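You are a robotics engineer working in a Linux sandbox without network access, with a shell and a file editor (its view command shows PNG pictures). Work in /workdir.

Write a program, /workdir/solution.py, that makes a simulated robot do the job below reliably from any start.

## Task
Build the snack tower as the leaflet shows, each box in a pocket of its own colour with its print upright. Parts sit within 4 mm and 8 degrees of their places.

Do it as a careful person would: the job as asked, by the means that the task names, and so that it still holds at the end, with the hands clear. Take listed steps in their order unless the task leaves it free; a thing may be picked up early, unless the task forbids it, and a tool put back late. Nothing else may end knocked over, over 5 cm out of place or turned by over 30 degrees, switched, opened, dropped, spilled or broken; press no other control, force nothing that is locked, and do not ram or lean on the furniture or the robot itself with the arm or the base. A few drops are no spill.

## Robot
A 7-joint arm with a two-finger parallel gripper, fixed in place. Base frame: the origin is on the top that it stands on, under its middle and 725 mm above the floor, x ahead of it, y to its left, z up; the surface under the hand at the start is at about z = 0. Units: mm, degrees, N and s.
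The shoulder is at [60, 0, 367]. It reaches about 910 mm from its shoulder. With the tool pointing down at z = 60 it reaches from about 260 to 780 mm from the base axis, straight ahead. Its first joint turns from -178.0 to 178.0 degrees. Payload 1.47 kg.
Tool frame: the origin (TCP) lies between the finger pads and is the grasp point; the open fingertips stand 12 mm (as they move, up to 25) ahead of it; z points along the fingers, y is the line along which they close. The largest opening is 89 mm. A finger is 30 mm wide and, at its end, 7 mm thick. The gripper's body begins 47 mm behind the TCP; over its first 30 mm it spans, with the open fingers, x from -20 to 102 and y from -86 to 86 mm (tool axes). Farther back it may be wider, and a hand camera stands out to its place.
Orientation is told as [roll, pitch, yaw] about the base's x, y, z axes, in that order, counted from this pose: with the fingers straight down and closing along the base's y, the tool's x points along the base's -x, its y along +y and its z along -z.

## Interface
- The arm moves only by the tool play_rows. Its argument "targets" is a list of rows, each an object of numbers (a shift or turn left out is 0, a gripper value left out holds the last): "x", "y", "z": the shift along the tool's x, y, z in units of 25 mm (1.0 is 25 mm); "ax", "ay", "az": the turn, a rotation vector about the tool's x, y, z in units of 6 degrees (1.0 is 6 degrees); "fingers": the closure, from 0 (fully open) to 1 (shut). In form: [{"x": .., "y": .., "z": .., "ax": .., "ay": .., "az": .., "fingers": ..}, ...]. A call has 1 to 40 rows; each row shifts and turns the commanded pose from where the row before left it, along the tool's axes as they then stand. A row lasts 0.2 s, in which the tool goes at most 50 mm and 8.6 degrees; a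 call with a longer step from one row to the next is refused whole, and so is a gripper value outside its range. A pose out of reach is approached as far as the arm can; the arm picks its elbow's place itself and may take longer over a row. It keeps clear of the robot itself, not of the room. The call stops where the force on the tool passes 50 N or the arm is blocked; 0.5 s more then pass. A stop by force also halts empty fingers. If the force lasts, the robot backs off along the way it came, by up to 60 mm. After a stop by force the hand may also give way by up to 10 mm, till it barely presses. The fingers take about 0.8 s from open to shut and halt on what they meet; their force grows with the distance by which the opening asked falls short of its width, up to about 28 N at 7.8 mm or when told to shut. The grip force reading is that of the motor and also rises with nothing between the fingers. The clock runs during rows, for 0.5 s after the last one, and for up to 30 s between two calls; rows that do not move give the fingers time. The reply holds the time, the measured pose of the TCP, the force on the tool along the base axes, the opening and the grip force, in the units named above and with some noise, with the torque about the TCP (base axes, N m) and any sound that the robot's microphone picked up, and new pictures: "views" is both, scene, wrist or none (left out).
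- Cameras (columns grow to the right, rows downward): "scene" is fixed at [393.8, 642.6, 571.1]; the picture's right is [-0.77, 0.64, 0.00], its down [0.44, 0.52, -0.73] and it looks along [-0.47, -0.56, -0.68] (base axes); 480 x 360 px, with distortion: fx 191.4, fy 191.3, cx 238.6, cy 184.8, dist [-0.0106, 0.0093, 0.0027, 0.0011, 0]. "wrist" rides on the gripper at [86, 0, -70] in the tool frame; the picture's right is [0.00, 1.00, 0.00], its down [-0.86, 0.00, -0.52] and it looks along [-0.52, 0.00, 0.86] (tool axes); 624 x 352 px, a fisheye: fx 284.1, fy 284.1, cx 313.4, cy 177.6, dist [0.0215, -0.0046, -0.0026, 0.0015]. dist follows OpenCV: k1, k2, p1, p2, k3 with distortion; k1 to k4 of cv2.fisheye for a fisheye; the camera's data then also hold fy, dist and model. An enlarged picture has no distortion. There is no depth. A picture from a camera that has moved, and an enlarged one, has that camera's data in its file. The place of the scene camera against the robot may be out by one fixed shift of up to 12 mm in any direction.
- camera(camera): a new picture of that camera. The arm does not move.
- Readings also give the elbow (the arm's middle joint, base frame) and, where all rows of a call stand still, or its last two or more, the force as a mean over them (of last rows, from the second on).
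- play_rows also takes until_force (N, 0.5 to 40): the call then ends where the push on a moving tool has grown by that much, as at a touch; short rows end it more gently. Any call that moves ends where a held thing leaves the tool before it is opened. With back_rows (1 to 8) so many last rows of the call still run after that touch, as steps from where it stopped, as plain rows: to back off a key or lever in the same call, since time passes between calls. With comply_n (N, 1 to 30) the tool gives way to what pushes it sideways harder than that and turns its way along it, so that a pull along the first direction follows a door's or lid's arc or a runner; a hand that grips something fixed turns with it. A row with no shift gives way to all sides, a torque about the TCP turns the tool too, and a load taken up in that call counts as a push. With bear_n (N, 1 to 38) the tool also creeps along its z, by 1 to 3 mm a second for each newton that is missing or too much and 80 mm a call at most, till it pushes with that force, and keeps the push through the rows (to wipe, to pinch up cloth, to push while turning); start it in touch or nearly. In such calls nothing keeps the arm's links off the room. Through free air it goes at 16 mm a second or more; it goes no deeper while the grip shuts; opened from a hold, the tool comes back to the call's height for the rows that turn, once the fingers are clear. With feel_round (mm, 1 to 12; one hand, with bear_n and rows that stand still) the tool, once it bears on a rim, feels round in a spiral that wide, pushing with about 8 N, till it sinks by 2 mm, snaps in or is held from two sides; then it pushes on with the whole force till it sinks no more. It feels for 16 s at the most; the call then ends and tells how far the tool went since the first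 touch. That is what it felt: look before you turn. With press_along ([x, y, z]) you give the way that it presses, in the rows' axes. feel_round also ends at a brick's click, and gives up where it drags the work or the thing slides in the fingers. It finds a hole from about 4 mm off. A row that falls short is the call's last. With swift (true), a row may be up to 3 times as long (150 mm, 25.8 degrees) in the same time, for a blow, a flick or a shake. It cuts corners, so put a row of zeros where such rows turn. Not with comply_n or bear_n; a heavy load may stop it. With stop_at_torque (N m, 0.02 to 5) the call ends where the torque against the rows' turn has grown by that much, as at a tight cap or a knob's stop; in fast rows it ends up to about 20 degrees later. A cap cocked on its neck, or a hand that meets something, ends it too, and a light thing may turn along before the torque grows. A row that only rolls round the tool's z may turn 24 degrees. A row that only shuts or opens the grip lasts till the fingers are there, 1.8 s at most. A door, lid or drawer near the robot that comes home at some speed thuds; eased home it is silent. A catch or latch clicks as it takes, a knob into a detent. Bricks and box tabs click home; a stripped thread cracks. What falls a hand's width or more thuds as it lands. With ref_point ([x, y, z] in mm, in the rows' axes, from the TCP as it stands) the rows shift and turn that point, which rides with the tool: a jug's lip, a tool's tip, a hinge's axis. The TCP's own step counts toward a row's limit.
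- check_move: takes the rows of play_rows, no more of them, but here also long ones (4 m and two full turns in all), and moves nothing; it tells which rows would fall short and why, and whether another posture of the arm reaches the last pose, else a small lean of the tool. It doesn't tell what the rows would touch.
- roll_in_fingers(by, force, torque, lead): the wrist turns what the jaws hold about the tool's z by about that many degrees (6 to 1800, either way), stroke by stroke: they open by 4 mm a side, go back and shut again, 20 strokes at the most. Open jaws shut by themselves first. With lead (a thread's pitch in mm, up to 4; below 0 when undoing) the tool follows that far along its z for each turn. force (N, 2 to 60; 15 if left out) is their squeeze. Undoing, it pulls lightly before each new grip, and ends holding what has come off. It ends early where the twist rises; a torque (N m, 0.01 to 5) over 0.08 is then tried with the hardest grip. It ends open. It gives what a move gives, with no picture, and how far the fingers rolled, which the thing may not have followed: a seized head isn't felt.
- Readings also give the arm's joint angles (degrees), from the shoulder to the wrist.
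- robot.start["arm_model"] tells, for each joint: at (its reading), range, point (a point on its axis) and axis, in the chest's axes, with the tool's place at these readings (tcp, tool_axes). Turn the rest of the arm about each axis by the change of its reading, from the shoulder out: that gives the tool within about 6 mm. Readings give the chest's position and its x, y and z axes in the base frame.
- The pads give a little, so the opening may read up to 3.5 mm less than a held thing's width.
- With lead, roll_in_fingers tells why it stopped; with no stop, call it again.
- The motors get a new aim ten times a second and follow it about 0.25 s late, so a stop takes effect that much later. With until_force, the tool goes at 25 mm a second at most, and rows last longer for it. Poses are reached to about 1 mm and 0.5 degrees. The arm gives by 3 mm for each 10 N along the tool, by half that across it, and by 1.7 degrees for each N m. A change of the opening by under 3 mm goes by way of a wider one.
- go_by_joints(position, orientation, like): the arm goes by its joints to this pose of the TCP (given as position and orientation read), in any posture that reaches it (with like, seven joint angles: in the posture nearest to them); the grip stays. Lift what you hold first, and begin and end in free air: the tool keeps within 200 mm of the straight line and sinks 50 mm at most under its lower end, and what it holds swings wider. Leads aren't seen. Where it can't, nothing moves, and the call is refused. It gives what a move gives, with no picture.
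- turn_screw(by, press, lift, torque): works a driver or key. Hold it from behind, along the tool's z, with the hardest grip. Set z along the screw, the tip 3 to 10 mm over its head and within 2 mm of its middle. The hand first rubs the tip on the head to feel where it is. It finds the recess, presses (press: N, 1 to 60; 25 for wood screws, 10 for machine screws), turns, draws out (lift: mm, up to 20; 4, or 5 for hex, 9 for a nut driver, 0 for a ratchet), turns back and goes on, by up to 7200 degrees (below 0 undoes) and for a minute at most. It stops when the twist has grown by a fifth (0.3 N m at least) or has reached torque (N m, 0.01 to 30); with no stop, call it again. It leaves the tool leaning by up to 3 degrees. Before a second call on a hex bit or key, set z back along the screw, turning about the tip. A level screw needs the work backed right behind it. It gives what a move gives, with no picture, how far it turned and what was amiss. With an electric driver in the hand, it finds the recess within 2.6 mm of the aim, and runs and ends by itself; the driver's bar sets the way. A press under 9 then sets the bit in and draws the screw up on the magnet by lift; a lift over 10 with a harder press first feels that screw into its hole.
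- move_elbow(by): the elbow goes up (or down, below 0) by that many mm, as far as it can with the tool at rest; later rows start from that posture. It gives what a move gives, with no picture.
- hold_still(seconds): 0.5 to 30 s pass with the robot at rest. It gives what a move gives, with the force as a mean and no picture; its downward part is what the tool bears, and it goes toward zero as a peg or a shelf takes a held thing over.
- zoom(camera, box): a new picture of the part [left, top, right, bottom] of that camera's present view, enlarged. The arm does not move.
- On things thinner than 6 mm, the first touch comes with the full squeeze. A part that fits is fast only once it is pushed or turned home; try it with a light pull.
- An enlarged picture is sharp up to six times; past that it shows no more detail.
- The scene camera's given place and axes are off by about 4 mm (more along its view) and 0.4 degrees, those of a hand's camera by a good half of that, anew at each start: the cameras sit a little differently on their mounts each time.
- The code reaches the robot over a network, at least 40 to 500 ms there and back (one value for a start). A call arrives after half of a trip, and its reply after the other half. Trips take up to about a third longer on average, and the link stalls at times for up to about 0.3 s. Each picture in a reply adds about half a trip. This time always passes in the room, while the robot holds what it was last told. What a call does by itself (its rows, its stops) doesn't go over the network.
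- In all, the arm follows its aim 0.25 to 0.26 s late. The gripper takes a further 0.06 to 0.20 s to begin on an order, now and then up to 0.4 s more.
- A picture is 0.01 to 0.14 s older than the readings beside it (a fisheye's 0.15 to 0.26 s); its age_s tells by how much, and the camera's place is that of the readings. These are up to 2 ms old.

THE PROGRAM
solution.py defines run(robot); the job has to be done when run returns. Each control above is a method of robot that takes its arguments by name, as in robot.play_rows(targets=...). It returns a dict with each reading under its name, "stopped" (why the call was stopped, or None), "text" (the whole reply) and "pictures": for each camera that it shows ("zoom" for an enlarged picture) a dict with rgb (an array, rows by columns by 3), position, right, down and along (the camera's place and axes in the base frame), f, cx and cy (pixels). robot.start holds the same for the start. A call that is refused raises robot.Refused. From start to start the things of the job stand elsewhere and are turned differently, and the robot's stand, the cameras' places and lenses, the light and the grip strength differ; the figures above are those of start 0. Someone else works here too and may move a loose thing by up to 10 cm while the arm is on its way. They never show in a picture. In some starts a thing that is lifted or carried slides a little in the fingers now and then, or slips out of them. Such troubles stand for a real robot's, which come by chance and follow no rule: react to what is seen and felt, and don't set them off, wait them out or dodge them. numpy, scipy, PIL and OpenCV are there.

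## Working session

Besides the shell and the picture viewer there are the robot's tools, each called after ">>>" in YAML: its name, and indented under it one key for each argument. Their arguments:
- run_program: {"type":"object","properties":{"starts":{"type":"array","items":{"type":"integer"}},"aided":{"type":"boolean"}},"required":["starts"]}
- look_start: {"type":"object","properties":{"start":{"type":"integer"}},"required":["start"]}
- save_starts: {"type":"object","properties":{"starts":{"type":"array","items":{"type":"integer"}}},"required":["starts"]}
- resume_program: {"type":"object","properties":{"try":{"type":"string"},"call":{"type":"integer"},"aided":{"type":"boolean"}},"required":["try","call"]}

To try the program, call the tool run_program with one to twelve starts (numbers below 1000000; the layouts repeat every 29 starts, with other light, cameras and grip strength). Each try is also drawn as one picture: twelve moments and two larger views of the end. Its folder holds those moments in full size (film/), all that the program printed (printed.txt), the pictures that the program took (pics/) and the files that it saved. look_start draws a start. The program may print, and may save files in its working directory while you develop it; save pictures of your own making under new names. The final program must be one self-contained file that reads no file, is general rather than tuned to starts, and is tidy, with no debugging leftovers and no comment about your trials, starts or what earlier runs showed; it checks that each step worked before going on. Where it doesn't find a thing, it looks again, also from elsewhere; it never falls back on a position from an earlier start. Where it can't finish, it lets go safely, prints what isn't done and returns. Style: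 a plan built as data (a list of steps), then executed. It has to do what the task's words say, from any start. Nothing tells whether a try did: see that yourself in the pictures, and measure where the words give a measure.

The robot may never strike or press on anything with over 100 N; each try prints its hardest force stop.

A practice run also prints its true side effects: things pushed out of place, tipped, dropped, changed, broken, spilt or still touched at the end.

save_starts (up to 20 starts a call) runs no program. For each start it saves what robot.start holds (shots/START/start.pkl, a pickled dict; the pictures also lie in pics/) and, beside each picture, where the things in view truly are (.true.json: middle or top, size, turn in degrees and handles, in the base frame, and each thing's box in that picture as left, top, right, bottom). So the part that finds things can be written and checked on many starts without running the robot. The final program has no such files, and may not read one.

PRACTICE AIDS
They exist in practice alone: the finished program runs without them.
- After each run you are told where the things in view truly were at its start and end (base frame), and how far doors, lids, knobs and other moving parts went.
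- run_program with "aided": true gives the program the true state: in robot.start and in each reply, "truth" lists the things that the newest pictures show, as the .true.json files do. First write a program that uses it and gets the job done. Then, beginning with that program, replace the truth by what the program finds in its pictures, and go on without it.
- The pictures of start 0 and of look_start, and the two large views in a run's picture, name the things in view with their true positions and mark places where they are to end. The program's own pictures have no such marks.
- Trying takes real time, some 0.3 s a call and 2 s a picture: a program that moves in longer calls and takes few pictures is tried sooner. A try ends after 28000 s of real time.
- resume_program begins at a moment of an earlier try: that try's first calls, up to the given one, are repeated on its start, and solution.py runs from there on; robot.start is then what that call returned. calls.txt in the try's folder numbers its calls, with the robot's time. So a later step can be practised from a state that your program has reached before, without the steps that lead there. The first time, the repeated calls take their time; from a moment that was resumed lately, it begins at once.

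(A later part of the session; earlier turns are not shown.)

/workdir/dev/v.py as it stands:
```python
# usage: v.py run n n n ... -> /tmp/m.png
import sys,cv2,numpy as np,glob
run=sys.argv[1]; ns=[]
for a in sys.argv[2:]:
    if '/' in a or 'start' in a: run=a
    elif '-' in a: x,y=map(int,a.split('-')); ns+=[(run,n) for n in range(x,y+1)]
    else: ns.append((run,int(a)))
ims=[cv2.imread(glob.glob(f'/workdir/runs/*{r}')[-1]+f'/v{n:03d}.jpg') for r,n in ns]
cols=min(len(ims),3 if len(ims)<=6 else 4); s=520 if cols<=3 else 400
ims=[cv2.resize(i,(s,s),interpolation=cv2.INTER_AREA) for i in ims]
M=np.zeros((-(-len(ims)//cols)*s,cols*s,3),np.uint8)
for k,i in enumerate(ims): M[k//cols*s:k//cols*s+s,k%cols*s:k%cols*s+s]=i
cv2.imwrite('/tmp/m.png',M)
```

```bash
cd /workdir; head -150 runs/009_start0/log.txt | cut -c1-170
```

```text
[32s v11] discover leaflet leafle[582.0, -207.0, 132.0]t0 [0.66, 340291.81, 0.7] 1.4s
[32s v11] discover tower base tower [321.0, -197.0, 19.0]t0 [0.77, 53463.28, 0.71] 1.8s
[51s v15] lens [0.57, 0.95, -1.21] [0.11, -0.14, 0.04] [1.01, 1.0, 0.99] [0.83, 4097.0] table [300.0, -240.0] 0.0
[51s v15] discover upper tier upper [372.0, -531.0, 37.0]t1L [0.67, 19946.74, 0.42] 2.4s
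[51s v15] discover wafer board wafer [271.0, 101.0, 10.0]t0 [0.84, 334823.63, 0.84] 4.0s
[51s v15] discover mint board mint b[320.0, -512.0, 10.0]t0 [0.84, 240345.18, 0.83] 2.8s
[51s v15] discover red wafer box red wa[315.0, -14.0, 48.0]t0 [0.82, 11414.05, 0.95] 4.3s
[51s v15] discover red wafer box red wa[134.0, -289.0, 40.0]t0 [0.96, 8860.41, 0.97] 4.4s
[51s v15] discover red wafer box red wa[253.0, 310.0, 20.0]t90 [0.98, 6166.6, 0.87] 4.0s
[51s v15] discover red wafer box red wa[322.0, 59.0, 48.0]t0 [0.76, 7983.95, 0.96] 4.4s
[51s v15] discover blue wafer box blue w[452.0, 212.0, 40.0]t0 [0.93, 6383.67, 1.0] 3.8s
[51s v15] discover blue wafer box blue w[486.0, 109.0, 40.0]t0 [0.96, 7797.68, 0.99] 4.2s
[51s v15] discover blue wafer box blue w[570.0, 226.0, 40.0]t0 [0.99, 7344.92, 0.99] 3.7s
[51s v15] discover blue wafer box blue w[208.0, 144.0, 48.0]t0 [0.82, 6423.54, 0.9] 3.9s
[51s v15] discover green mint box green [74.0, -559.0, 28.0]t0 [0.89, 5107.26, 0.97] 3.3s
[51s v15] discover green mint box green [434.0, -421.0, 36.0]t0 [0.84, 5303.68, 0.96] 3.5s
[51s v15] discover green mint box green [149.0, -580.0, 9.0]t90 [0.78, 8705.09, 0.95] 3.3s
[51s v15] discover green mint box green [262.0, -495.0, 36.0]t0 [0.72, 8059.28, 0.8] 3.4s
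[51s v15] discover flower topper flower[289.0, -711.0, 35.0]t0 [0.88, 6949.03, 0.65] 4.4s
[51s v15] discover centre post centre[577.0, 67.0, 50.0]t0 [0.86, 12840.96, 0.9] 5.0s
[83s v16]   track centre[577.0, 67.0, 50.0]t0 True [0.93, 62.0] moved [0.1, 0.2]  ERR[-0.1, 0.8, -0.0] tilt0.0/0 yaw1.3
[83s v16] PLAN centre[577.0, 67.0, 50.0]t0 cost 0.4 w42 lean 15/15 to [321.0, -197.0, 12.0] t0 0.2s
[88s v17]   track centre[577.0, 67.0, 50.0]t0 True [0.88, 64.0] moved [0.3, 0.1]  ERR[-0.1, 1.1, -0.0] tilt0.0/0 yaw1.4
[100s v18]   hold [0.42, 82.0] d [-0.3, -0.4, -0.3] [0.1, -0.2, 0.4] w 41.6  ERR[0.8, -0.3, 0.8] tilt0.3/0 yaw0.8
[100s v18]   track tower [321.0, -197.0, 19.0]t0 True [0.96, 361.0] moved [0.6, 0.0]  ERR[0.3, 0.2, 0.2] tilt0.1/0 yaw0.2
[103s v19]   hold [0.79, 66.0] d [0.2, 0.7, -0.5] [-0.1, -1.2, -0.3] w 41.6  ERR[1.4, -1.0, 1.2] tilt1.3/0 yaw0.8
[103s v19]   track tower [321.0, -197.0, 19.0]t0 True [0.94, 345.0] moved [0.3, 0.1]  ERR[-0.0, 0.3, 0.2] tilt0.1/0 yaw0.2
[104s v19]   STOP play_rows stopped in row 12: the force on the tool changed by as much as was asked; the commanded pose now lies on the r [-0.1, -0.3, 0.2] [322.6, -197.
[108s v19]   lower short 0.9 off [0.4, 0.1] F [-0.1, -0.3, 0.2]
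[111s v20]   track tower [321.0, -197.0, 19.0]t0 True [0.94, 378.0] moved [0.3, 0.1]  ERR[0.3, 0.3, 0.2] tilt0.1/0 yaw0.2
[111s v20]   track centre[322.0, -197.0, 63.0]t1 True [0.88, 72.0] moved [1.1, 0.5]  ERR[1.2, 0.1, 0.8] tilt0.5/0 yaw1.2
[114s v21]   track red wa[135.0, -289.0, 40.0]t0 True [1.0, 82.0] moved [0.5, 0.4]  ERR[0.1, 0.2, -0.0] tilt0.0/0 yaw0.8
[114s v21]   print 0.372
[114s v21] PLAN red wa[135.0, -289.0, 40.0]t0 cost 0.4 w18 lean 15/15 to [260.0, -226.0, 12.0] t0 0.2s
[119s v22]   track red wa[135.0, -289.0, 40.0]t0 True [1.0, 90.0] moved [0.4, 0.5]  ERR[-0.0, 0.5, -0.0] tilt0.0/0 yaw0.3
[133s v23]   hold [0.82, 50.0] d [-1.2, -0.1, 1.3] [-0.1, 1.0, -0.6] w 18.2  ERR[-1.1, 0.4, -0.8] tilt0.9/0 yaw-0.2
[133s v23]   track tower [321.0, -197.0, 19.0]t0 True [0.95, 316.0] moved [0.2, 0.0]  ERR[0.1, 0.3, 0.2] tilt0.1/0 yaw0.2
[136s v24]   hold [0.83, 46.0] d [0.4, 0.0, -0.2] [0.2, -0.4, 0.0] w 17.8  ERR[-0.7, 0.8, -1.4] tilt0.3/1 yaw0.1
[136s v24]   track tower [321.0, -197.0, 19.0]t0 True [0.95, 276.0] moved [0.1, 0.0]  ERR[0.1, 0.2, 0.2] tilt0.1/0 yaw0.2
[144s v24]   lower short -0.2 off [-0.6, 0.6] F [-0.8, 0.4, -0.4]
[146s v25]   track tower [321.0, -197.0, 19.0]t0 True [0.93, 296.0] moved [0.1, 0.1]  ERR[0.1, 0.3, 0.2] tilt0.1/0 yaw0.1
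[146s v25]   track red wa[259.0, -226.0, 52.0]t2 True [0.96, 50.0] moved [2.0, 2.1]  ERR[-0.2, -1.2, -0.0] tilt2.0/0 yaw0.2
[150s v26]   track red wa[315.0, -14.0, 48.0]t0 True [1.0, 73.0] moved [0.5, 0.7]  ERR[-0.5, 0.1, -0.0] tilt0.0/0 yaw-0.6
[150s v26]   print 0.356
[150s v26] PLAN red wa[315.0, -14.0, 48.0]t0 cost 0.5 w18 lean 15/15 to [383.0, -168.0, 12.0] t0 0.2s
[155s v27]   track red wa[315.0, -14.0, 48.0]t0 True [1.0, 91.0] moved [0.2, 0.0]  ERR[-0.7, 0.3, -0.0] tilt0.0/0 yaw-0.6
[166s v28]   hold [0.88, 52.0] d [-0.4, 0.1, 0.3] [0.2, 2.4, -0.0] w 17.7  ERR[-0.5, 0.9, -0.3] tilt2.8/0 yaw0.0
[166s v28]   track tower [321.0, -197.0, 19.0]t0 True [0.94, 295.0] moved [0.4, 0.0]  ERR[-0.2, 0.1, 0.1] tilt0.1/0 yaw0.2
[168s v29]   hold [0.85, 47.0] d [-0.1, 0.1, -0.9] [0.2, 0.4, 0.2] w 17.7  ERR[-1.0, 0.2, 0.8] tilt0.3/3 yaw-0.1
[168s v29]   track tower [321.0, -197.0, 19.0]t0 True [0.92, 253.0] moved [0.2, 0.1]  ERR[-0.3, -0.1, 0.1] tilt0.1/0 yaw0.3
[172s v29]   STOP play_rows stopped in row 16: the force on the tool changed by as much as was asked; the commanded pose now lies on the r [0.1, 0.0, 0.7] [386.0, -173.5,
[176s v29]   lower short 1.5 off [0.3, 0.3] F [0.1, 0.0, 0.7]
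[179s v30]   track tower [321.0, -196.0, 19.0]t0 True [0.93, 278.0] moved [0.7, 0.2]  ERR[-0.2, -0.4, 0.1] tilt0.1/0 yaw0.5
[179s v30]   track red wa[383.0, -167.0, 53.0]t0 True [1.0, 49.0] moved [1.0, 0.4]  ERR[0.0, -1.2, 0.7] tilt0.2/0 yaw0.5
[181s v31]   track red wa[323.0, 58.0, 48.0]t0 True [1.0, 76.0] moved [0.7, 0.4]  ERR[-0.3, 0.2, -0.0] tilt0.0/0 yaw0.5
[181s v31]   print 0.28
[181s v31] PLAN red wa[323.0, 58.0, 48.0]t0 cost 0.4 w18 lean 15/15 to [350.0, -258.0, 12.0] t0 0.1s
[185s v32]   track red wa[321.0, 58.0, 48.0]t0 True [1.0, 90.0] moved [1.8, 0.6]  ERR[-2.1, 0.3, -0.0] tilt0.0/0 yaw-0.1
[200s v33]   hold [0.98, 57.0] d [2.3, -0.1, -0.5] [-0.5, 0.1, -2.0] w 17.4  ERR[0.7, -0.3, -0.2] tilt0.2/1 yaw2.4
[200s v33]   track tower [321.0, -196.0, 19.0]t0 True [0.89, 265.0] moved [0.6, 0.1]  ERR[-0.1, 0.1, 0.1] tilt0.1/0 yaw0.4
[203s v34]   hold [0.97, 51.0] d [0.0, 0.1, -0.2] [-0.1, -0.6, -0.5] w 17.4  ERR[0.6, 0.4, 0.2] tilt0.4/0 yaw3.1
[203s v34]   track tower [321.0, -196.0, 19.0]t0 True [0.91, 230.0] moved [0.2, 0.0]  ERR[-0.3, 0.2, 0.1] tilt0.1/0 yaw0.5
[207s v34]   STOP play_rows stopped in row 16: the force on the tool changed by as much as was asked; the commanded pose now lies on the r [-0.2, -0.9, -0.3] [352.4, -256
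[211s v34]   lower short 0.4 off [0.4, 0.1] F [-0.2, -0.9, -0.3]
[214s v35]   track tower [320.0, -196.0, 19.0]t0 True [0.89, 260.0] moved [0.3, 0.0]  ERR[-0.5, 0.2, 0.1] tilt0.1/0 yaw0.5
[214s v35]   track red wa[350.0, -257.0, 52.0]t1 True [1.0, 47.0] moved [0.3, 1.8]  ERR[-1.1, 0.8, 0.2] tilt0.5/0 yaw0.8
[218s v36]   track red wa[253.0, 310.0, 20.0]t90 True [1.0, 63.0] moved [0.1, 0.0]  ERR[-0.2, 0.5, 0.0] tilt90.0/90 yaw14.5
[218s v36]   print 0.333
[218s v36] PLAN red wa[253.0, 310.0, 20.0]t90 cost 8.7 w18 lean 15/75 to [317.0, 315.0, 0.0] t0 0.1s
[223s v37]   track red wa[253.0, 310.0, 20.0]t90 True [0.96, 90.0] moved [0.7, 0.3]  ERR[-0.3, 1.1, 0.0] tilt90.0/90 yaw-12.3
[237s v38]   hold [1.0, 65.0] d [-2.0, -0.5, 2.5] [0.2, -0.1, -0.1] w 17.7  ERR[0.5, -0.4, -0.5] tilt0.2/0 yaw0.1
[240s v39]   hold [1.0, 65.0] d [-0.7, 0.5, -0.1] [0.1, -0.0, 0.1] w 17.7  ERR[-0.2, -0.5, 0.1] tilt0.1/0 yaw0.2
[244s v39]   STOP play_rows stopped in row 6: the force on the tool changed by as much as was asked; the commanded pose now lies on the ro [-0.2, 0.9, 0.4] [338.0, 315.2,
[246s v39]   lower short -0.6 off [0.4, 0.6] F [-0.2, 0.9, 0.4]
[253s v40]   track red wa[318.0, 315.0, 40.0]t0 True [1.0, 71.0] moved [0.0, 0.0]  ERR[-0.2, 0.1, 0.0] tilt0.0/0 yaw1.2
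[253s v40]   print 0.307
[253s v40] PLAN red wa[318.0, 315.0, 40.0]t0 cost 0.5 w18 lean 15/15 to [291.0, -134.0, 12.0] t0 0.1s
[258s v41]   track red wa[318.0, 316.0, 40.0]t0 True [0.99, 90.0] moved [0.5, 1.3]  ERR[-0.4, 0.6, 0.0] tilt0.0/0 yaw-0.1
[272s v42]   hold [0.98, 51.0] d [0.5, -0.0, -0.6] [-0.3, 1.4, -0.3] w 17.8  ERR[-0.4, 0.6, -0.0] tilt1.3/0 yaw-0.0
[272s v42]   track tower [321.0, -196.0, 19.0]t0 True [0.93, 247.0] moved [0.5, 0.1]  ERR[0.0, 0.2, 0.1] tilt0.1/0 yaw0.4
[275s v43]   hold [0.98, 48.0] d [-0.2, 0.0, -0.1] [-0.7, -1.7, -0.4] w 17.8  ERR[-0.1, 0.3, 0.1] tilt1.5/1 yaw1.0
[275s v43]   track tower [321.0, -196.0, 19.0]t0 True [0.92, 223.0] moved [0.1, 0.0]  ERR[0.0, 0.1, 0.1] tilt0.1/0 yaw0.4
[279s v43]   STOP play_rows stopped in row 16: the force on the tool changed by as much as was asked; the commanded pose now lies on the r [0.5, -0.2, 0.2] [296.9, -132.1
[283s v43]   lower short 0.4 off [0.4, 0.8] F [0.5, -0.2, 0.2]
[286s v44]   track tower [321.0, -196.0, 19.0]t0 True [0.88, 241.0] moved [0.2, 0.0]  ERR[-0.1, 0.3, 0.1] tilt0.1/0 yaw0.4
[286s v44]   track red wa[291.0, -134.0, 52.0]t1 True [0.98, 49.0] moved [1.0, 0.8]  ERR[-0.7, 0.4, -0.3] tilt0.7/0 yaw-0.2
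[290s v45]   track blue w[570.0, 225.0, 40.0]t0 True [0.99, 76.0] moved [0.5, 0.0]  ERR[0.1, 0.4, 0.1] tilt0.0/0 yaw-0.2
[290s v45]   print 0.402
[290s v45] PLAN blue w[570.0, 225.0, 40.0]t0 cost 0.1 w18 lean 0/0 to [385.0, -219.0, 12.0] t0 0.2s
[295s v46]   track blue w[570.0, 226.0, 40.0]t0 True [1.0, 90.0] moved [1.0, 0.4]  ERR[-0.3, 1.3, 0.1] tilt0.0/0 yaw0.2
[310s v47]   hold [1.0, 63.0] d [-0.9, -0.3, -0.2] [-0.3, -0.4, -1.3] w 17.5  ERR[-0.2, 0.7, 0.3] tilt0.9/1 yaw1.1
[310s v47]   track tower [321.0, -197.0, 19.0]t0 True [0.95, 294.0] moved [0.8, 0.2]  ERR[-0.3, -0.5, 0.1] tilt0.1/0 yaw0.2
[315s v48]   hold [1.0, 47.0] d [0.0, 0.4, 0.5] [0.1, 1.1, 1.8] w 17.5  ERR[-0.0, 0.7, 0.2] tilt1.1/0 yaw-0.6
[315s v48]   track tower [321.0, -196.0, 19.0]t0 True [0.97, 255.0] moved [0.4, 0.1]  ERR[-0.5, -0.3, 0.1] tilt0.1/0 yaw0.3
[321s v48]   lower short -0.2 off [0.2, 0.5] F [1.0, -0.2, 0.1]
[324s v49]   track tower [321.0, -196.0, 19.0]t0 True [0.93, 258.0] moved [0.1, 0.0]  ERR[-0.4, -0.3, 0.2] tilt0.1/0 yaw0.3
[324s v49]   track blue w[385.0, -219.0, 53.0]t1 True [1.0, 45.0] moved [1.1, 0.8]  ERR[0.2, -0.1, 0.8] tilt0.7/0 yaw-0.3
[327s v50]   track blue w[209.0, 144.0, 48.0]t0 True [1.0, 75.0] moved [0.8, 0.7]  ERR[0.2, 0.2, -0.0] tilt0.0/0 yaw-1.4
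[327s v50]   print 0.24
[327s v50] PLAN blue w[209.0, 144.0, 48.0]t0 cost 1.7 w18 lean 30/30 to [344.0, -132.0, 12.0] t0 0.2s
[331s v51]   track blue w[208.0, 144.0, 48.0]t0 True [1.0, 90.0] moved [0.8, 1.0]  ERR[-0.7, 0.1, -0.0] tilt0.0/0 yaw-0.4
[343s v52]   hold [0.98, 55.0] d [-1.1, -0.8, 2.8] [-1.1, 4.7, -2.4] w 17.6  ERR[-3.3, 0.7, -1.7] tilt4.8/0 yaw1.9
[343s v52]   track tower [321.0, -196.0, 19.0]t0 True [0.92, 145.0] moved [0.6, 0.2]  ERR[0.1, -0.1, 0.2] tilt0.1/0 yaw0.4
[348s v53]   hold [1.0, 35.0] d [1.7, 0.4, -1.3] [0.2, 0.1, 2.1] w 17.6  ERR[-0.7, 1.1, -1.7] tilt1.0/5 yaw0.5
[348s v53]   track tower [321.0, -196.0, 19.0]t0 True [0.87, 82.0] moved [0.3, 0.1]  ERR[0.4, -0.0, 0.2] tilt0.1/0 yaw0.6
[352s v53]   STOP play_rows stopped in row 8: the force on the tool changed by as much as was asked; the commanded pose now lies on the ro [0.6, -0.1, 1.5] [352.9, -135.6
[354s v53]   lower short 18.2 off [0.1, -0.0] F [0.6, -0.1, 1.5]
[355s v54]   hold [1.0, 31.0] d [0.1, 0.0, -0.3] [0.1, -1.8, -0.1] w 17.6  ERR[-1.1, 0.8, -1.2] tilt2.2/5 yaw0.6
[355s v54]   track tower [321.0, -196.0, 19.0]t0 True [0.83, 83.0] moved [0.2, 0.0]  ERR[0.2, 0.1, 0.1] tilt0.1/0 yaw0.6
[359s v54]   STOP play_rows stopped in row 8: the force on the tool changed by as much as was asked; the commanded pose now lies on the ro [1.0, -1.6, 0.0] [352.0, -134.7
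[361s v54]   lower short 18.1 off [0.5, 0.2] F [1.0, -1.6, 0.0]
[362s v55]   hold [1.0, 36.0] d [-0.2, -0.1, 0.9] [-0.1, 1.8, -0.3] w 17.6  ERR[-1.2, 1.1, -1.8] tilt1.5/3 yaw0.9
[362s v55]   track tower [321.0, -196.0, 19.0]t0 True [0.87, 92.0] moved [0.1, 0.1]  ERR[0.1, 0.2, 0.1] tilt0.1/0 yaw0.5
[366s v55]   STOP play_rows stopped in row 8: the force on the tool changed by as much as was asked; the commanded pose now lies on the ro [-0.4, -0.4, 0.4] [351.8, -134.
[368s v55]   lower short 18.3 off [0.2, 0.4] F [-0.4, -0.4, 0.4]
[369s v56]   hold [1.0, 30.0] d [0.7, 0.2, -1.0] [0.3, -1.8, 0.5] w 17.6  ERR[-0.2, 0.5, -1.6] tilt1.4/4 yaw0.3
[369s v56]   track tower [321.0, -196.0, 19.0]t0 True [0.85, 86.0] moved [0.4, 0.0]  ERR[0.2, -0.2, 0.1] tilt0.1/0 yaw0.5
[374s v56]   STOP play_rows stopped in row 13: the force on the tool changed by as much as was asked; the commanded pose now lies on the r [-1.1, -0.2, -1.6] [352.3, -135
[377s v56]   lower short 8.4 off [-0.3, 0.1] F [-1.1, -0.2, -1.6]
[378s v57]   hold [0.97, 39.0] d [-2.0, -0.0, 1.7] [0.0, 1.8, -0.6] w 17.6  ERR[-3.0, 0.6, -1.7] tilt1.9/3 yaw0.8
[378s v57]   track tower [321.0, -196.0, 19.0]t0 True [0.86, 92.0] moved [0.2, 0.1]  ERR[0.2, -0.0, 0.1] tilt0.1/0 yaw0.5
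[380s v57]   STOP play_rows stopped in row 12: the force on the tool changed by as much as was asked; the commanded pose now lies on the r [-0.3, 0.6, 0.4] [354.0, -137.1
[383s v57]   lower short 11.4 off [-0.1, 0.3] F [-0.3, 0.6, 0.4]
[384s v58]   hold [1.0, 27.0] d [0.6, -0.1, -0.8] [-0.2, -1.6, 0.2] w 17.6  ERR[-2.7, 0.6, -1.3] tilt1.6/5 yaw0.3
[384s v58]   track tower [321.0, -196.0, 19.0]t0 True [0.87, 84.0] moved [0.2, 0.2]  ERR[0.3, -0.2, 0.1] tilt0.1/0 yaw0.6
[387s v58]   STOP play_rows stopped in row 13: the force on the tool changed by as much as was asked; the commanded pose now lies on the r [0.1, -0.8, -0.2] [353.5, -135.
[390s v58]   lower short 9.5 off [0.3, -1.0] F [0.1, -0.8, -0.2]
[391s v58] TROUBLE the blue wafer box doesn't go in
[396s v59]   hold [0.9, 62.0] d [5.2, 0.4, 4.9] [0.8, -4.9, 0.6] w 17.6  ERR[-0.2, 0.8, -0.3] tilt4.9/5 yaw-0.1
[399s v60]   hold [0.91, 64.0] d [0.3, -0.3, 0.2] [-0.4, -0.7, -0.9] w 17.6  ERR[0.0, -0.3, -0.8] tilt0.8/1 yaw1.0
[401s v60]   STOP play_rows stopped in row 6: the force on the tool changed by as much as was asked; the commanded pose now lies on the ro [-0.6, -0.2, 0.0] [74.0, -417.8
[403s v60]   lower short -0.2 off [-0.1, -0.3] F [-0.6, -0.2, 0.0]
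[413s v61]   track blue w[453.0, 211.0, 40.0]t0 True [1.0, 75.0] moved [0.6, 0.3]  ERR[0.3, 0.4, -0.0] tilt0.0/0 yaw-0.5
[413s v61]   print 0.376
[413s v61] PLAN blue w[453.0, 211.0, 40.0]t0 cost 0.3 w18 lean 0/0 to [299.0, -261.0, 12.0] t0 0.1s
[418s v62]   track blue w[452.0, 212.0, 40.0]t0 True [1.0, 90.0] moved [1.0, 0.4]  ERR[-0.5, 0.9, -0.0] tilt0.0/0 yaw-0.1
[434s v63]   hold [1.0, 64.0] d [-0.9, -0.1, -0.3] [-0.3, -1.4, -0.6] w 17.6  ERR[-0.5, -0.1, 0.9] tilt1.2/1 yaw0.4
[434s v63]   track tower [321.0, -195.0, 19.0]t0 True [0.94, 279.0] moved [0.9, 0.5]  ERR[0.3, 0.7, 0.1] tilt0.1/0 yaw0.2
[439s v64]   hold [0.99, 46.0] d [0.2, 0.2, -0.5] [-0.5, 0.6, 0.2] w 17.6  ERR[0.2, -0.0, 0.7] tilt0.9/1 yaw-0.3
[439s v64]   track tower [321.0, -195.0, 19.0]t0 True [0.97, 221.0] moved [0.1, 0.1]  ERR[0.2, 0.7, 0.1] tilt0.1/0 yaw0.2
[443s v64]   STOP play_rows stopped in row 7: the force on the tool changed by as much as was asked; the commanded pose now lies on the ro [-0.5, 0.3, -0.2] [298.5, -260.
[445s v64]   lower short 20.1 off [0.2, -0.4] F [-0.5, 0.3, -0.2]
[446s v65]   hold [0.91, 47.0] d [0.5, -0.0, 0.5] [0.2, -0.1, -0.6] w 17.6  ERR[-0.1, -0.1, 0.8] tilt0.5/1 yaw0.8
[446s v65]   track tower [321.0, -195.0, 19.0]t0 True [0.98, 227.0] moved [0.1, 0.1]  ERR[0.2, 0.8, 0.1] tilt0.1/0 yaw0.3
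[449s v65]   STOP play_rows stopped in row 7: the force on the tool changed by as much as was asked; the commanded pose now lies on the ro [0.5, 0.0, -0.6] [298.2, -260.0
[452s v65]   lower short 19.2 off [0.3, -0.3] F [0.5, 0.0, -0.6]
[452s v66]   hold [0.94, 47.0] d [-0.0, 0.1, -0.4] [0.1, 0.1, -0.0] w 17.6  ERR[0.2, -0.3, 0.3] tilt0.5/1 yaw0.4
[452s v66]   track tower [321.0, -195.0, 19.0]t0 True [0.94, 234.0] moved [0.2, 0.1]  ERR[0.3, 0.9, 0.2] tilt0.1/0 yaw0.2
[457s v66]   STOP play_rows stopped in row 6: the force on the tool changed by as much as was asked; the commanded pose now lies on the ro [-0.6, 0.5, 0.1] [299.5, -259.5
[459s v66]   lower short 20.7 off [-0.0, 0.4] F [-0.6, 0.5, 0.1]
```

View /workdir/runs/009_start0/film.png

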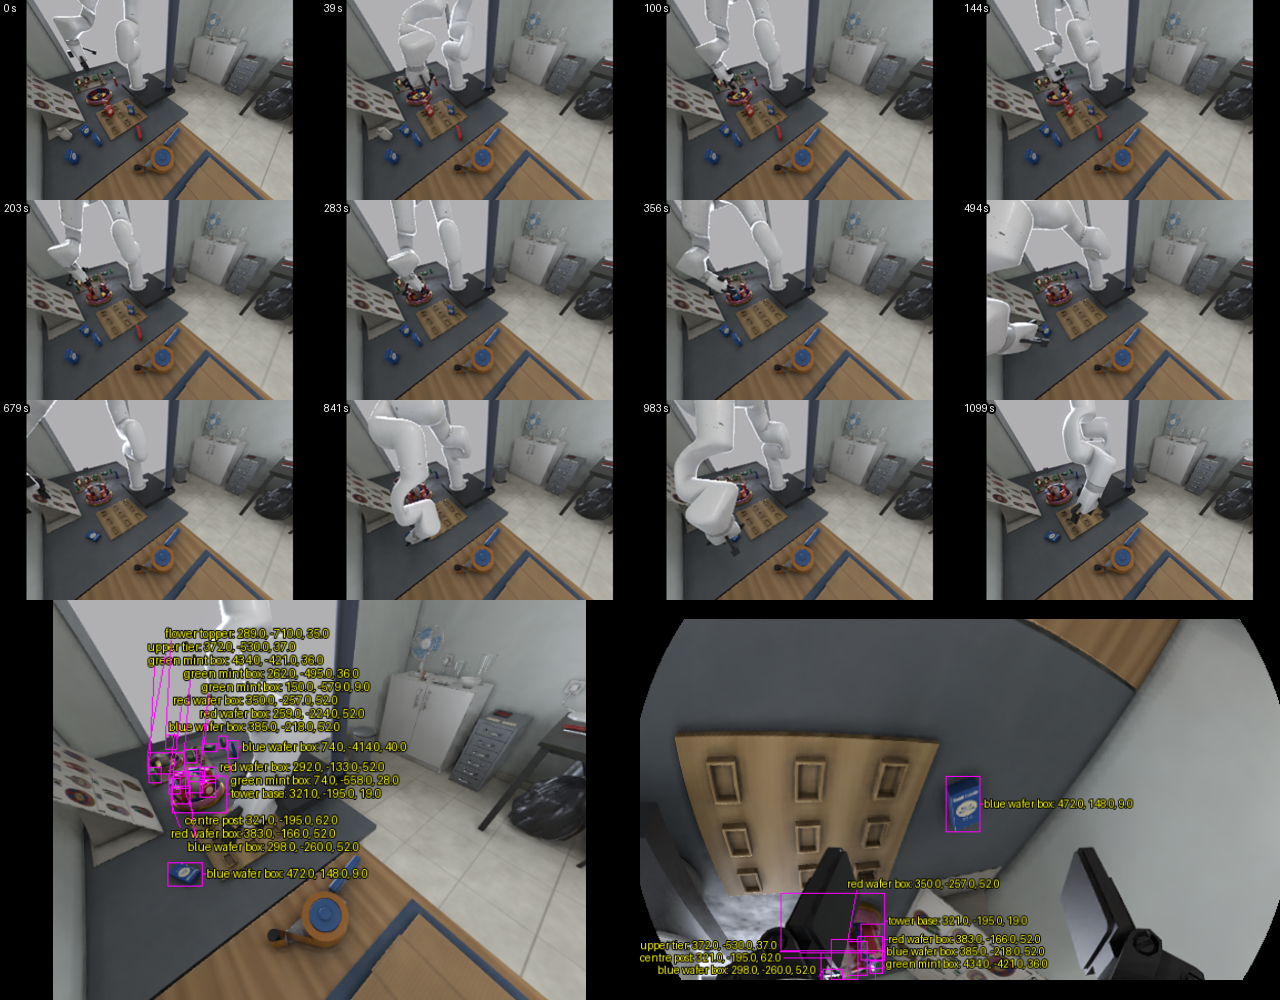

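```bash
cd /workdir; tail -n +151 runs/009_start0/log.txt | grep -v 'track tower' | cut -c1-200 | head -60; tail -1 runs/009_start0/log.txt; tail -1 runs/009_start12/log.txt; python3 dev/v.py 009_start0 52 53 54 59 23 24
```

```text
[460s v67]   hold [0.98, 45.0] d [-0.1, 0.1, 0.0] [0.0, -0.1, -0.2] w 17.6  ERR[-0.5, -0.4, 0.7] tilt0.1/1 yaw1.5
[463s v67]   STOP play_rows stopped in row 16: the force on the tool changed by as much as was asked; the commanded pose now lies on the r [0.2, -0.5, -0.4] [297.1, -258.7, 93.5]
[466s v67]   lower short 2.9 off [0.4, 0.1] F [0.2, -0.5, -0.4]
[468s v68]   hold [0.99, 48.0] d [-0.2, -0.1, 0.0] [0.0, 0.0, -0.5] w 17.6  ERR[0.2, -0.7, 0.4] tilt0.1/1 yaw1.5
[471s v68]   STOP play_rows stopped in row 5: the force on the tool changed by as much as was asked; the commanded pose now lies on the ro [0.7, 0.6, 0.3] [297.6, -258.0, 113.1]
[473s v68]   lower short 22.5 off [-0.5, -0.5] F [0.7, 0.6, 0.3]
[474s v69]   hold [0.98, 49.0] d [-0.3, -0.1, -0.1] [0.2, 0.2, 0.3] w 17.6  ERR[0.0, -0.3, -0.1] tilt0.5/1 yaw0.8
[478s v69]   STOP play_rows stopped in row 16: the force on the tool changed by as much as was asked; the commanded pose now lies on the r [-1.2, 0.1, 0.0] [297.8, -260.6, 91.5]
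[482s v69]   lower short 1.0 off [0.3, 0.0] F [-1.2, 0.1, 0.0]
[485s v70]   track blue w[298.0, -259.0, 52.0]t0 True [0.85, 39.0] moved [0.8, 1.2]  ERR[0.2, 0.7, 0.3] tilt0.4/0 yaw-0.1
[490s v71]   track blue w[486.0, 109.0, 40.0]t0 True [0.94, 72.0] moved [0.1, 1.6]  ERR[-0.0, 0.2, 0.0] tilt0.0/0 yaw0.5
[490s v71]   print 0.448
[490s v71] PLAN blue w[486.0, 109.0, 40.0]t0 cost 0.3 w18 lean 15/15 to [344.0, -131.0, 12.0] t0 0.1s
[496s v72]   track blue w[485.0, 109.0, 40.0]t0 True [0.99, 90.0] moved [0.5, 0.9]  ERR[-0.5, 0.4, -0.0] tilt0.0/0 yaw-0.4
[503s v72]   STOP go_by_joints the held thing left the tool; the commanded pose is now the measured one [0.3, 0.5, 0.7] [463.3, 114.2, 141.4]
[504s v72] TROUBLE the held thing left the tool; the commanded pose is now the measured one
[505s v72] forget blue w[458.0, 110.0, 133.0]t0
[514s v75] discover blue wafer box blue w[466.0, 149.0, 9.0]t90 [0.68, 4430.7, 0.99] 1.0s
[519s v76]   track blue w[466.0, 150.0, 9.0]t90 True [0.85, 56.0] moved [0.1, 0.2]  ERR[-0.1, 0.5, -0.0] tilt90.0/90 yaw-0.3
[519s v76]   print -0.314
[519s v76] PLAN blue w[466.0, 150.0, 9.0]t90 cost 10.1 w40 lean 45/45 to [526.0, 142.0, 0.0] t0 0.1s
[526s v77]   track blue w[466.0, 149.0, 9.0]t90 True [1.0, 72.0] moved [0.4, 0.1]  ERR[-0.2, 0.1, -0.0] tilt90.0/90 yaw-0.2
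[535s v77] TROUBLE it found no way there; nothing moved
[536s v77]   STOP play_rows stopped in row 16: the force on the tool changed by as much as was asked; the commanded pose now lies on the r [-0.5, -0.6, 0.9] [455.9, 167.6, 30.5]
[543s v77] forget blue w[466.0, 149.0, 9.0]t90
[556s v80] discover blue wafer box blue w[466.0, 149.0, 9.0]t90 [0.75, 4440.82, 0.99] 1.1s
[561s v81]   track blue w[466.0, 149.0, 9.0]t90 True [0.88, 56.0] moved [0.4, 0.1]  ERR[0.5, 1.1, -0.0] tilt90.0/90 yaw0.0
[561s v81]   print -0.31
[561s v81] PLAN blue w[466.0, 149.0, 9.0]t90 cost 10.1 w40 lean 45/45 to [526.0, 142.0, 0.0] t0 0.1s
[569s v82]   track blue w[466.0, 149.0, 9.0]t90 True [0.99, 72.0] moved [0.5, 0.0]  ERR[0.3, 0.6, -0.0] tilt90.0/90 yaw0.0
[579s v82] TROUBLE it found no way there; nothing moved
[581s v82]   STOP play_rows stopped in row 16: the force on the tool changed by as much as was asked; the commanded pose now lies on the r [0.0, 0.9, 0.5] [456.0, 167.6, 30.6]
[588s v82] forget blue w[467.0, 148.0, 9.0]t90
[600s v85] discover blue wafer box blue w[466.0, 148.0, 9.0]t90 [0.75, 4438.09, 0.99] 1.1s
[606s v86]   track blue w[467.0, 149.0, 9.0]t90 True [0.87, 56.0] moved [0.4, 0.1]  ERR[-0.2, 0.8, -0.0] tilt90.0/90 yaw0.1
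[606s v86]   print -0.309
[606s v86] PLAN blue w[467.0, 149.0, 9.0]t90 cost 10.1 w40 lean 45/45 to [526.0, 142.0, 0.0] t0 0.1s
[612s v87]   track blue w[467.0, 148.0, 9.0]t90 True [1.0, 72.0] moved [0.5, 0.1]  ERR[-0.3, 0.4, -0.0] tilt90.0/90 yaw-0.0
[619s v87] TROUBLE it found no way there; nothing moved
[620s v87]   STOP play_rows stopped in row 16: the force on the tool changed by as much as was asked; the commanded pose now lies on the r [0.1, 0.9, 0.1] [456.9, 167.4, 30.4]
[627s v87] forget blue w[467.0, 149.0, 9.0]t90
[639s v90] discover blue wafer box blue w[466.0, 148.0, 9.0]t90 [0.77, 4471.79, 0.99] 1.1s
[643s v91]   track blue w[467.0, 149.0, 9.0]t90 True [0.87, 56.0] moved [0.2, 0.0]  ERR[-0.4, 0.7, -0.0] tilt90.0/90 yaw0.1
[643s v91]   print -0.31
[643s v91] PLAN blue w[467.0, 149.0, 9.0]t90 cost 10.1 w40 lean 45/45 to [526.0, 142.0, 0.0] t0 0.1s
[651s v92]   track blue w[467.0, 149.0, 9.0]t90 True [1.0, 84.0] moved [0.2, 0.0]  ERR[-0.3, 1.0, -0.0] tilt90.0/90 yaw0.1
[661s v92] TROUBLE it found no way there; nothing moved
[663s v92]   STOP play_rows stopped in row 16: the force on the tool changed by as much as was asked; the commanded pose now lies on the r [0.2, 0.5, 1.2] [456.1, 168.3, 30.0]
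[670s v92] forget blue w[467.0, 149.0, 9.0]t90
[682s v95] discover blue wafer box blue w[466.0, 148.0, 9.0]t90 [0.77, 4430.27, 0.99] 1.0s
[688s v96]   track blue w[467.0, 148.0, 9.0]t90 True [0.88, 56.0] moved [0.2, 0.1]  ERR[-0.3, 1.0, -0.0] tilt90.0/90 yaw0.2
[688s v96]   print -0.309
[688s v96] PLAN blue w[467.0, 148.0, 9.0]t90 cost 10.1 w40 lean 45/45 to [526.0, 142.0, 0.0] t0 0.1s
[695s v97]   track blue w[467.0, 148.0, 9.0]t90 True [1.0, 72.0] moved [0.3, 0.0]  ERR[-0.4, 0.7, -0.0] tilt90.0/90 yaw0.2
[704s v97] TROUBLE it found no way there; nothing moved
[705s v97]   STOP play_rows stopped in row 16: the force on the tool changed by as much as was asked; the commanded pose now lies on the r [0.1, 0.4, 0.6] [457.1, 166.2, 29.6]
[712s v97] forget blue w[467.0, 148.0, 9.0]t90
[725s v100] discover blue wafer box blue w[467.0, 148.0, 9.0]t90 [0.76, 4431.76, 0.99] 1.1s
[730s v101]   track blue w[467.0, 149.0, 9.0]t90 True [0.89, 56.0] moved [0.4, 0.0]  ERR[-0.6, 0.5, -0.0] tilt90.0/90 yaw0.3
[730s v101]   print -0.31
[1098s v146] END real 1720 cpu 144
[1355s v213] END real 2177 cpu 171
```

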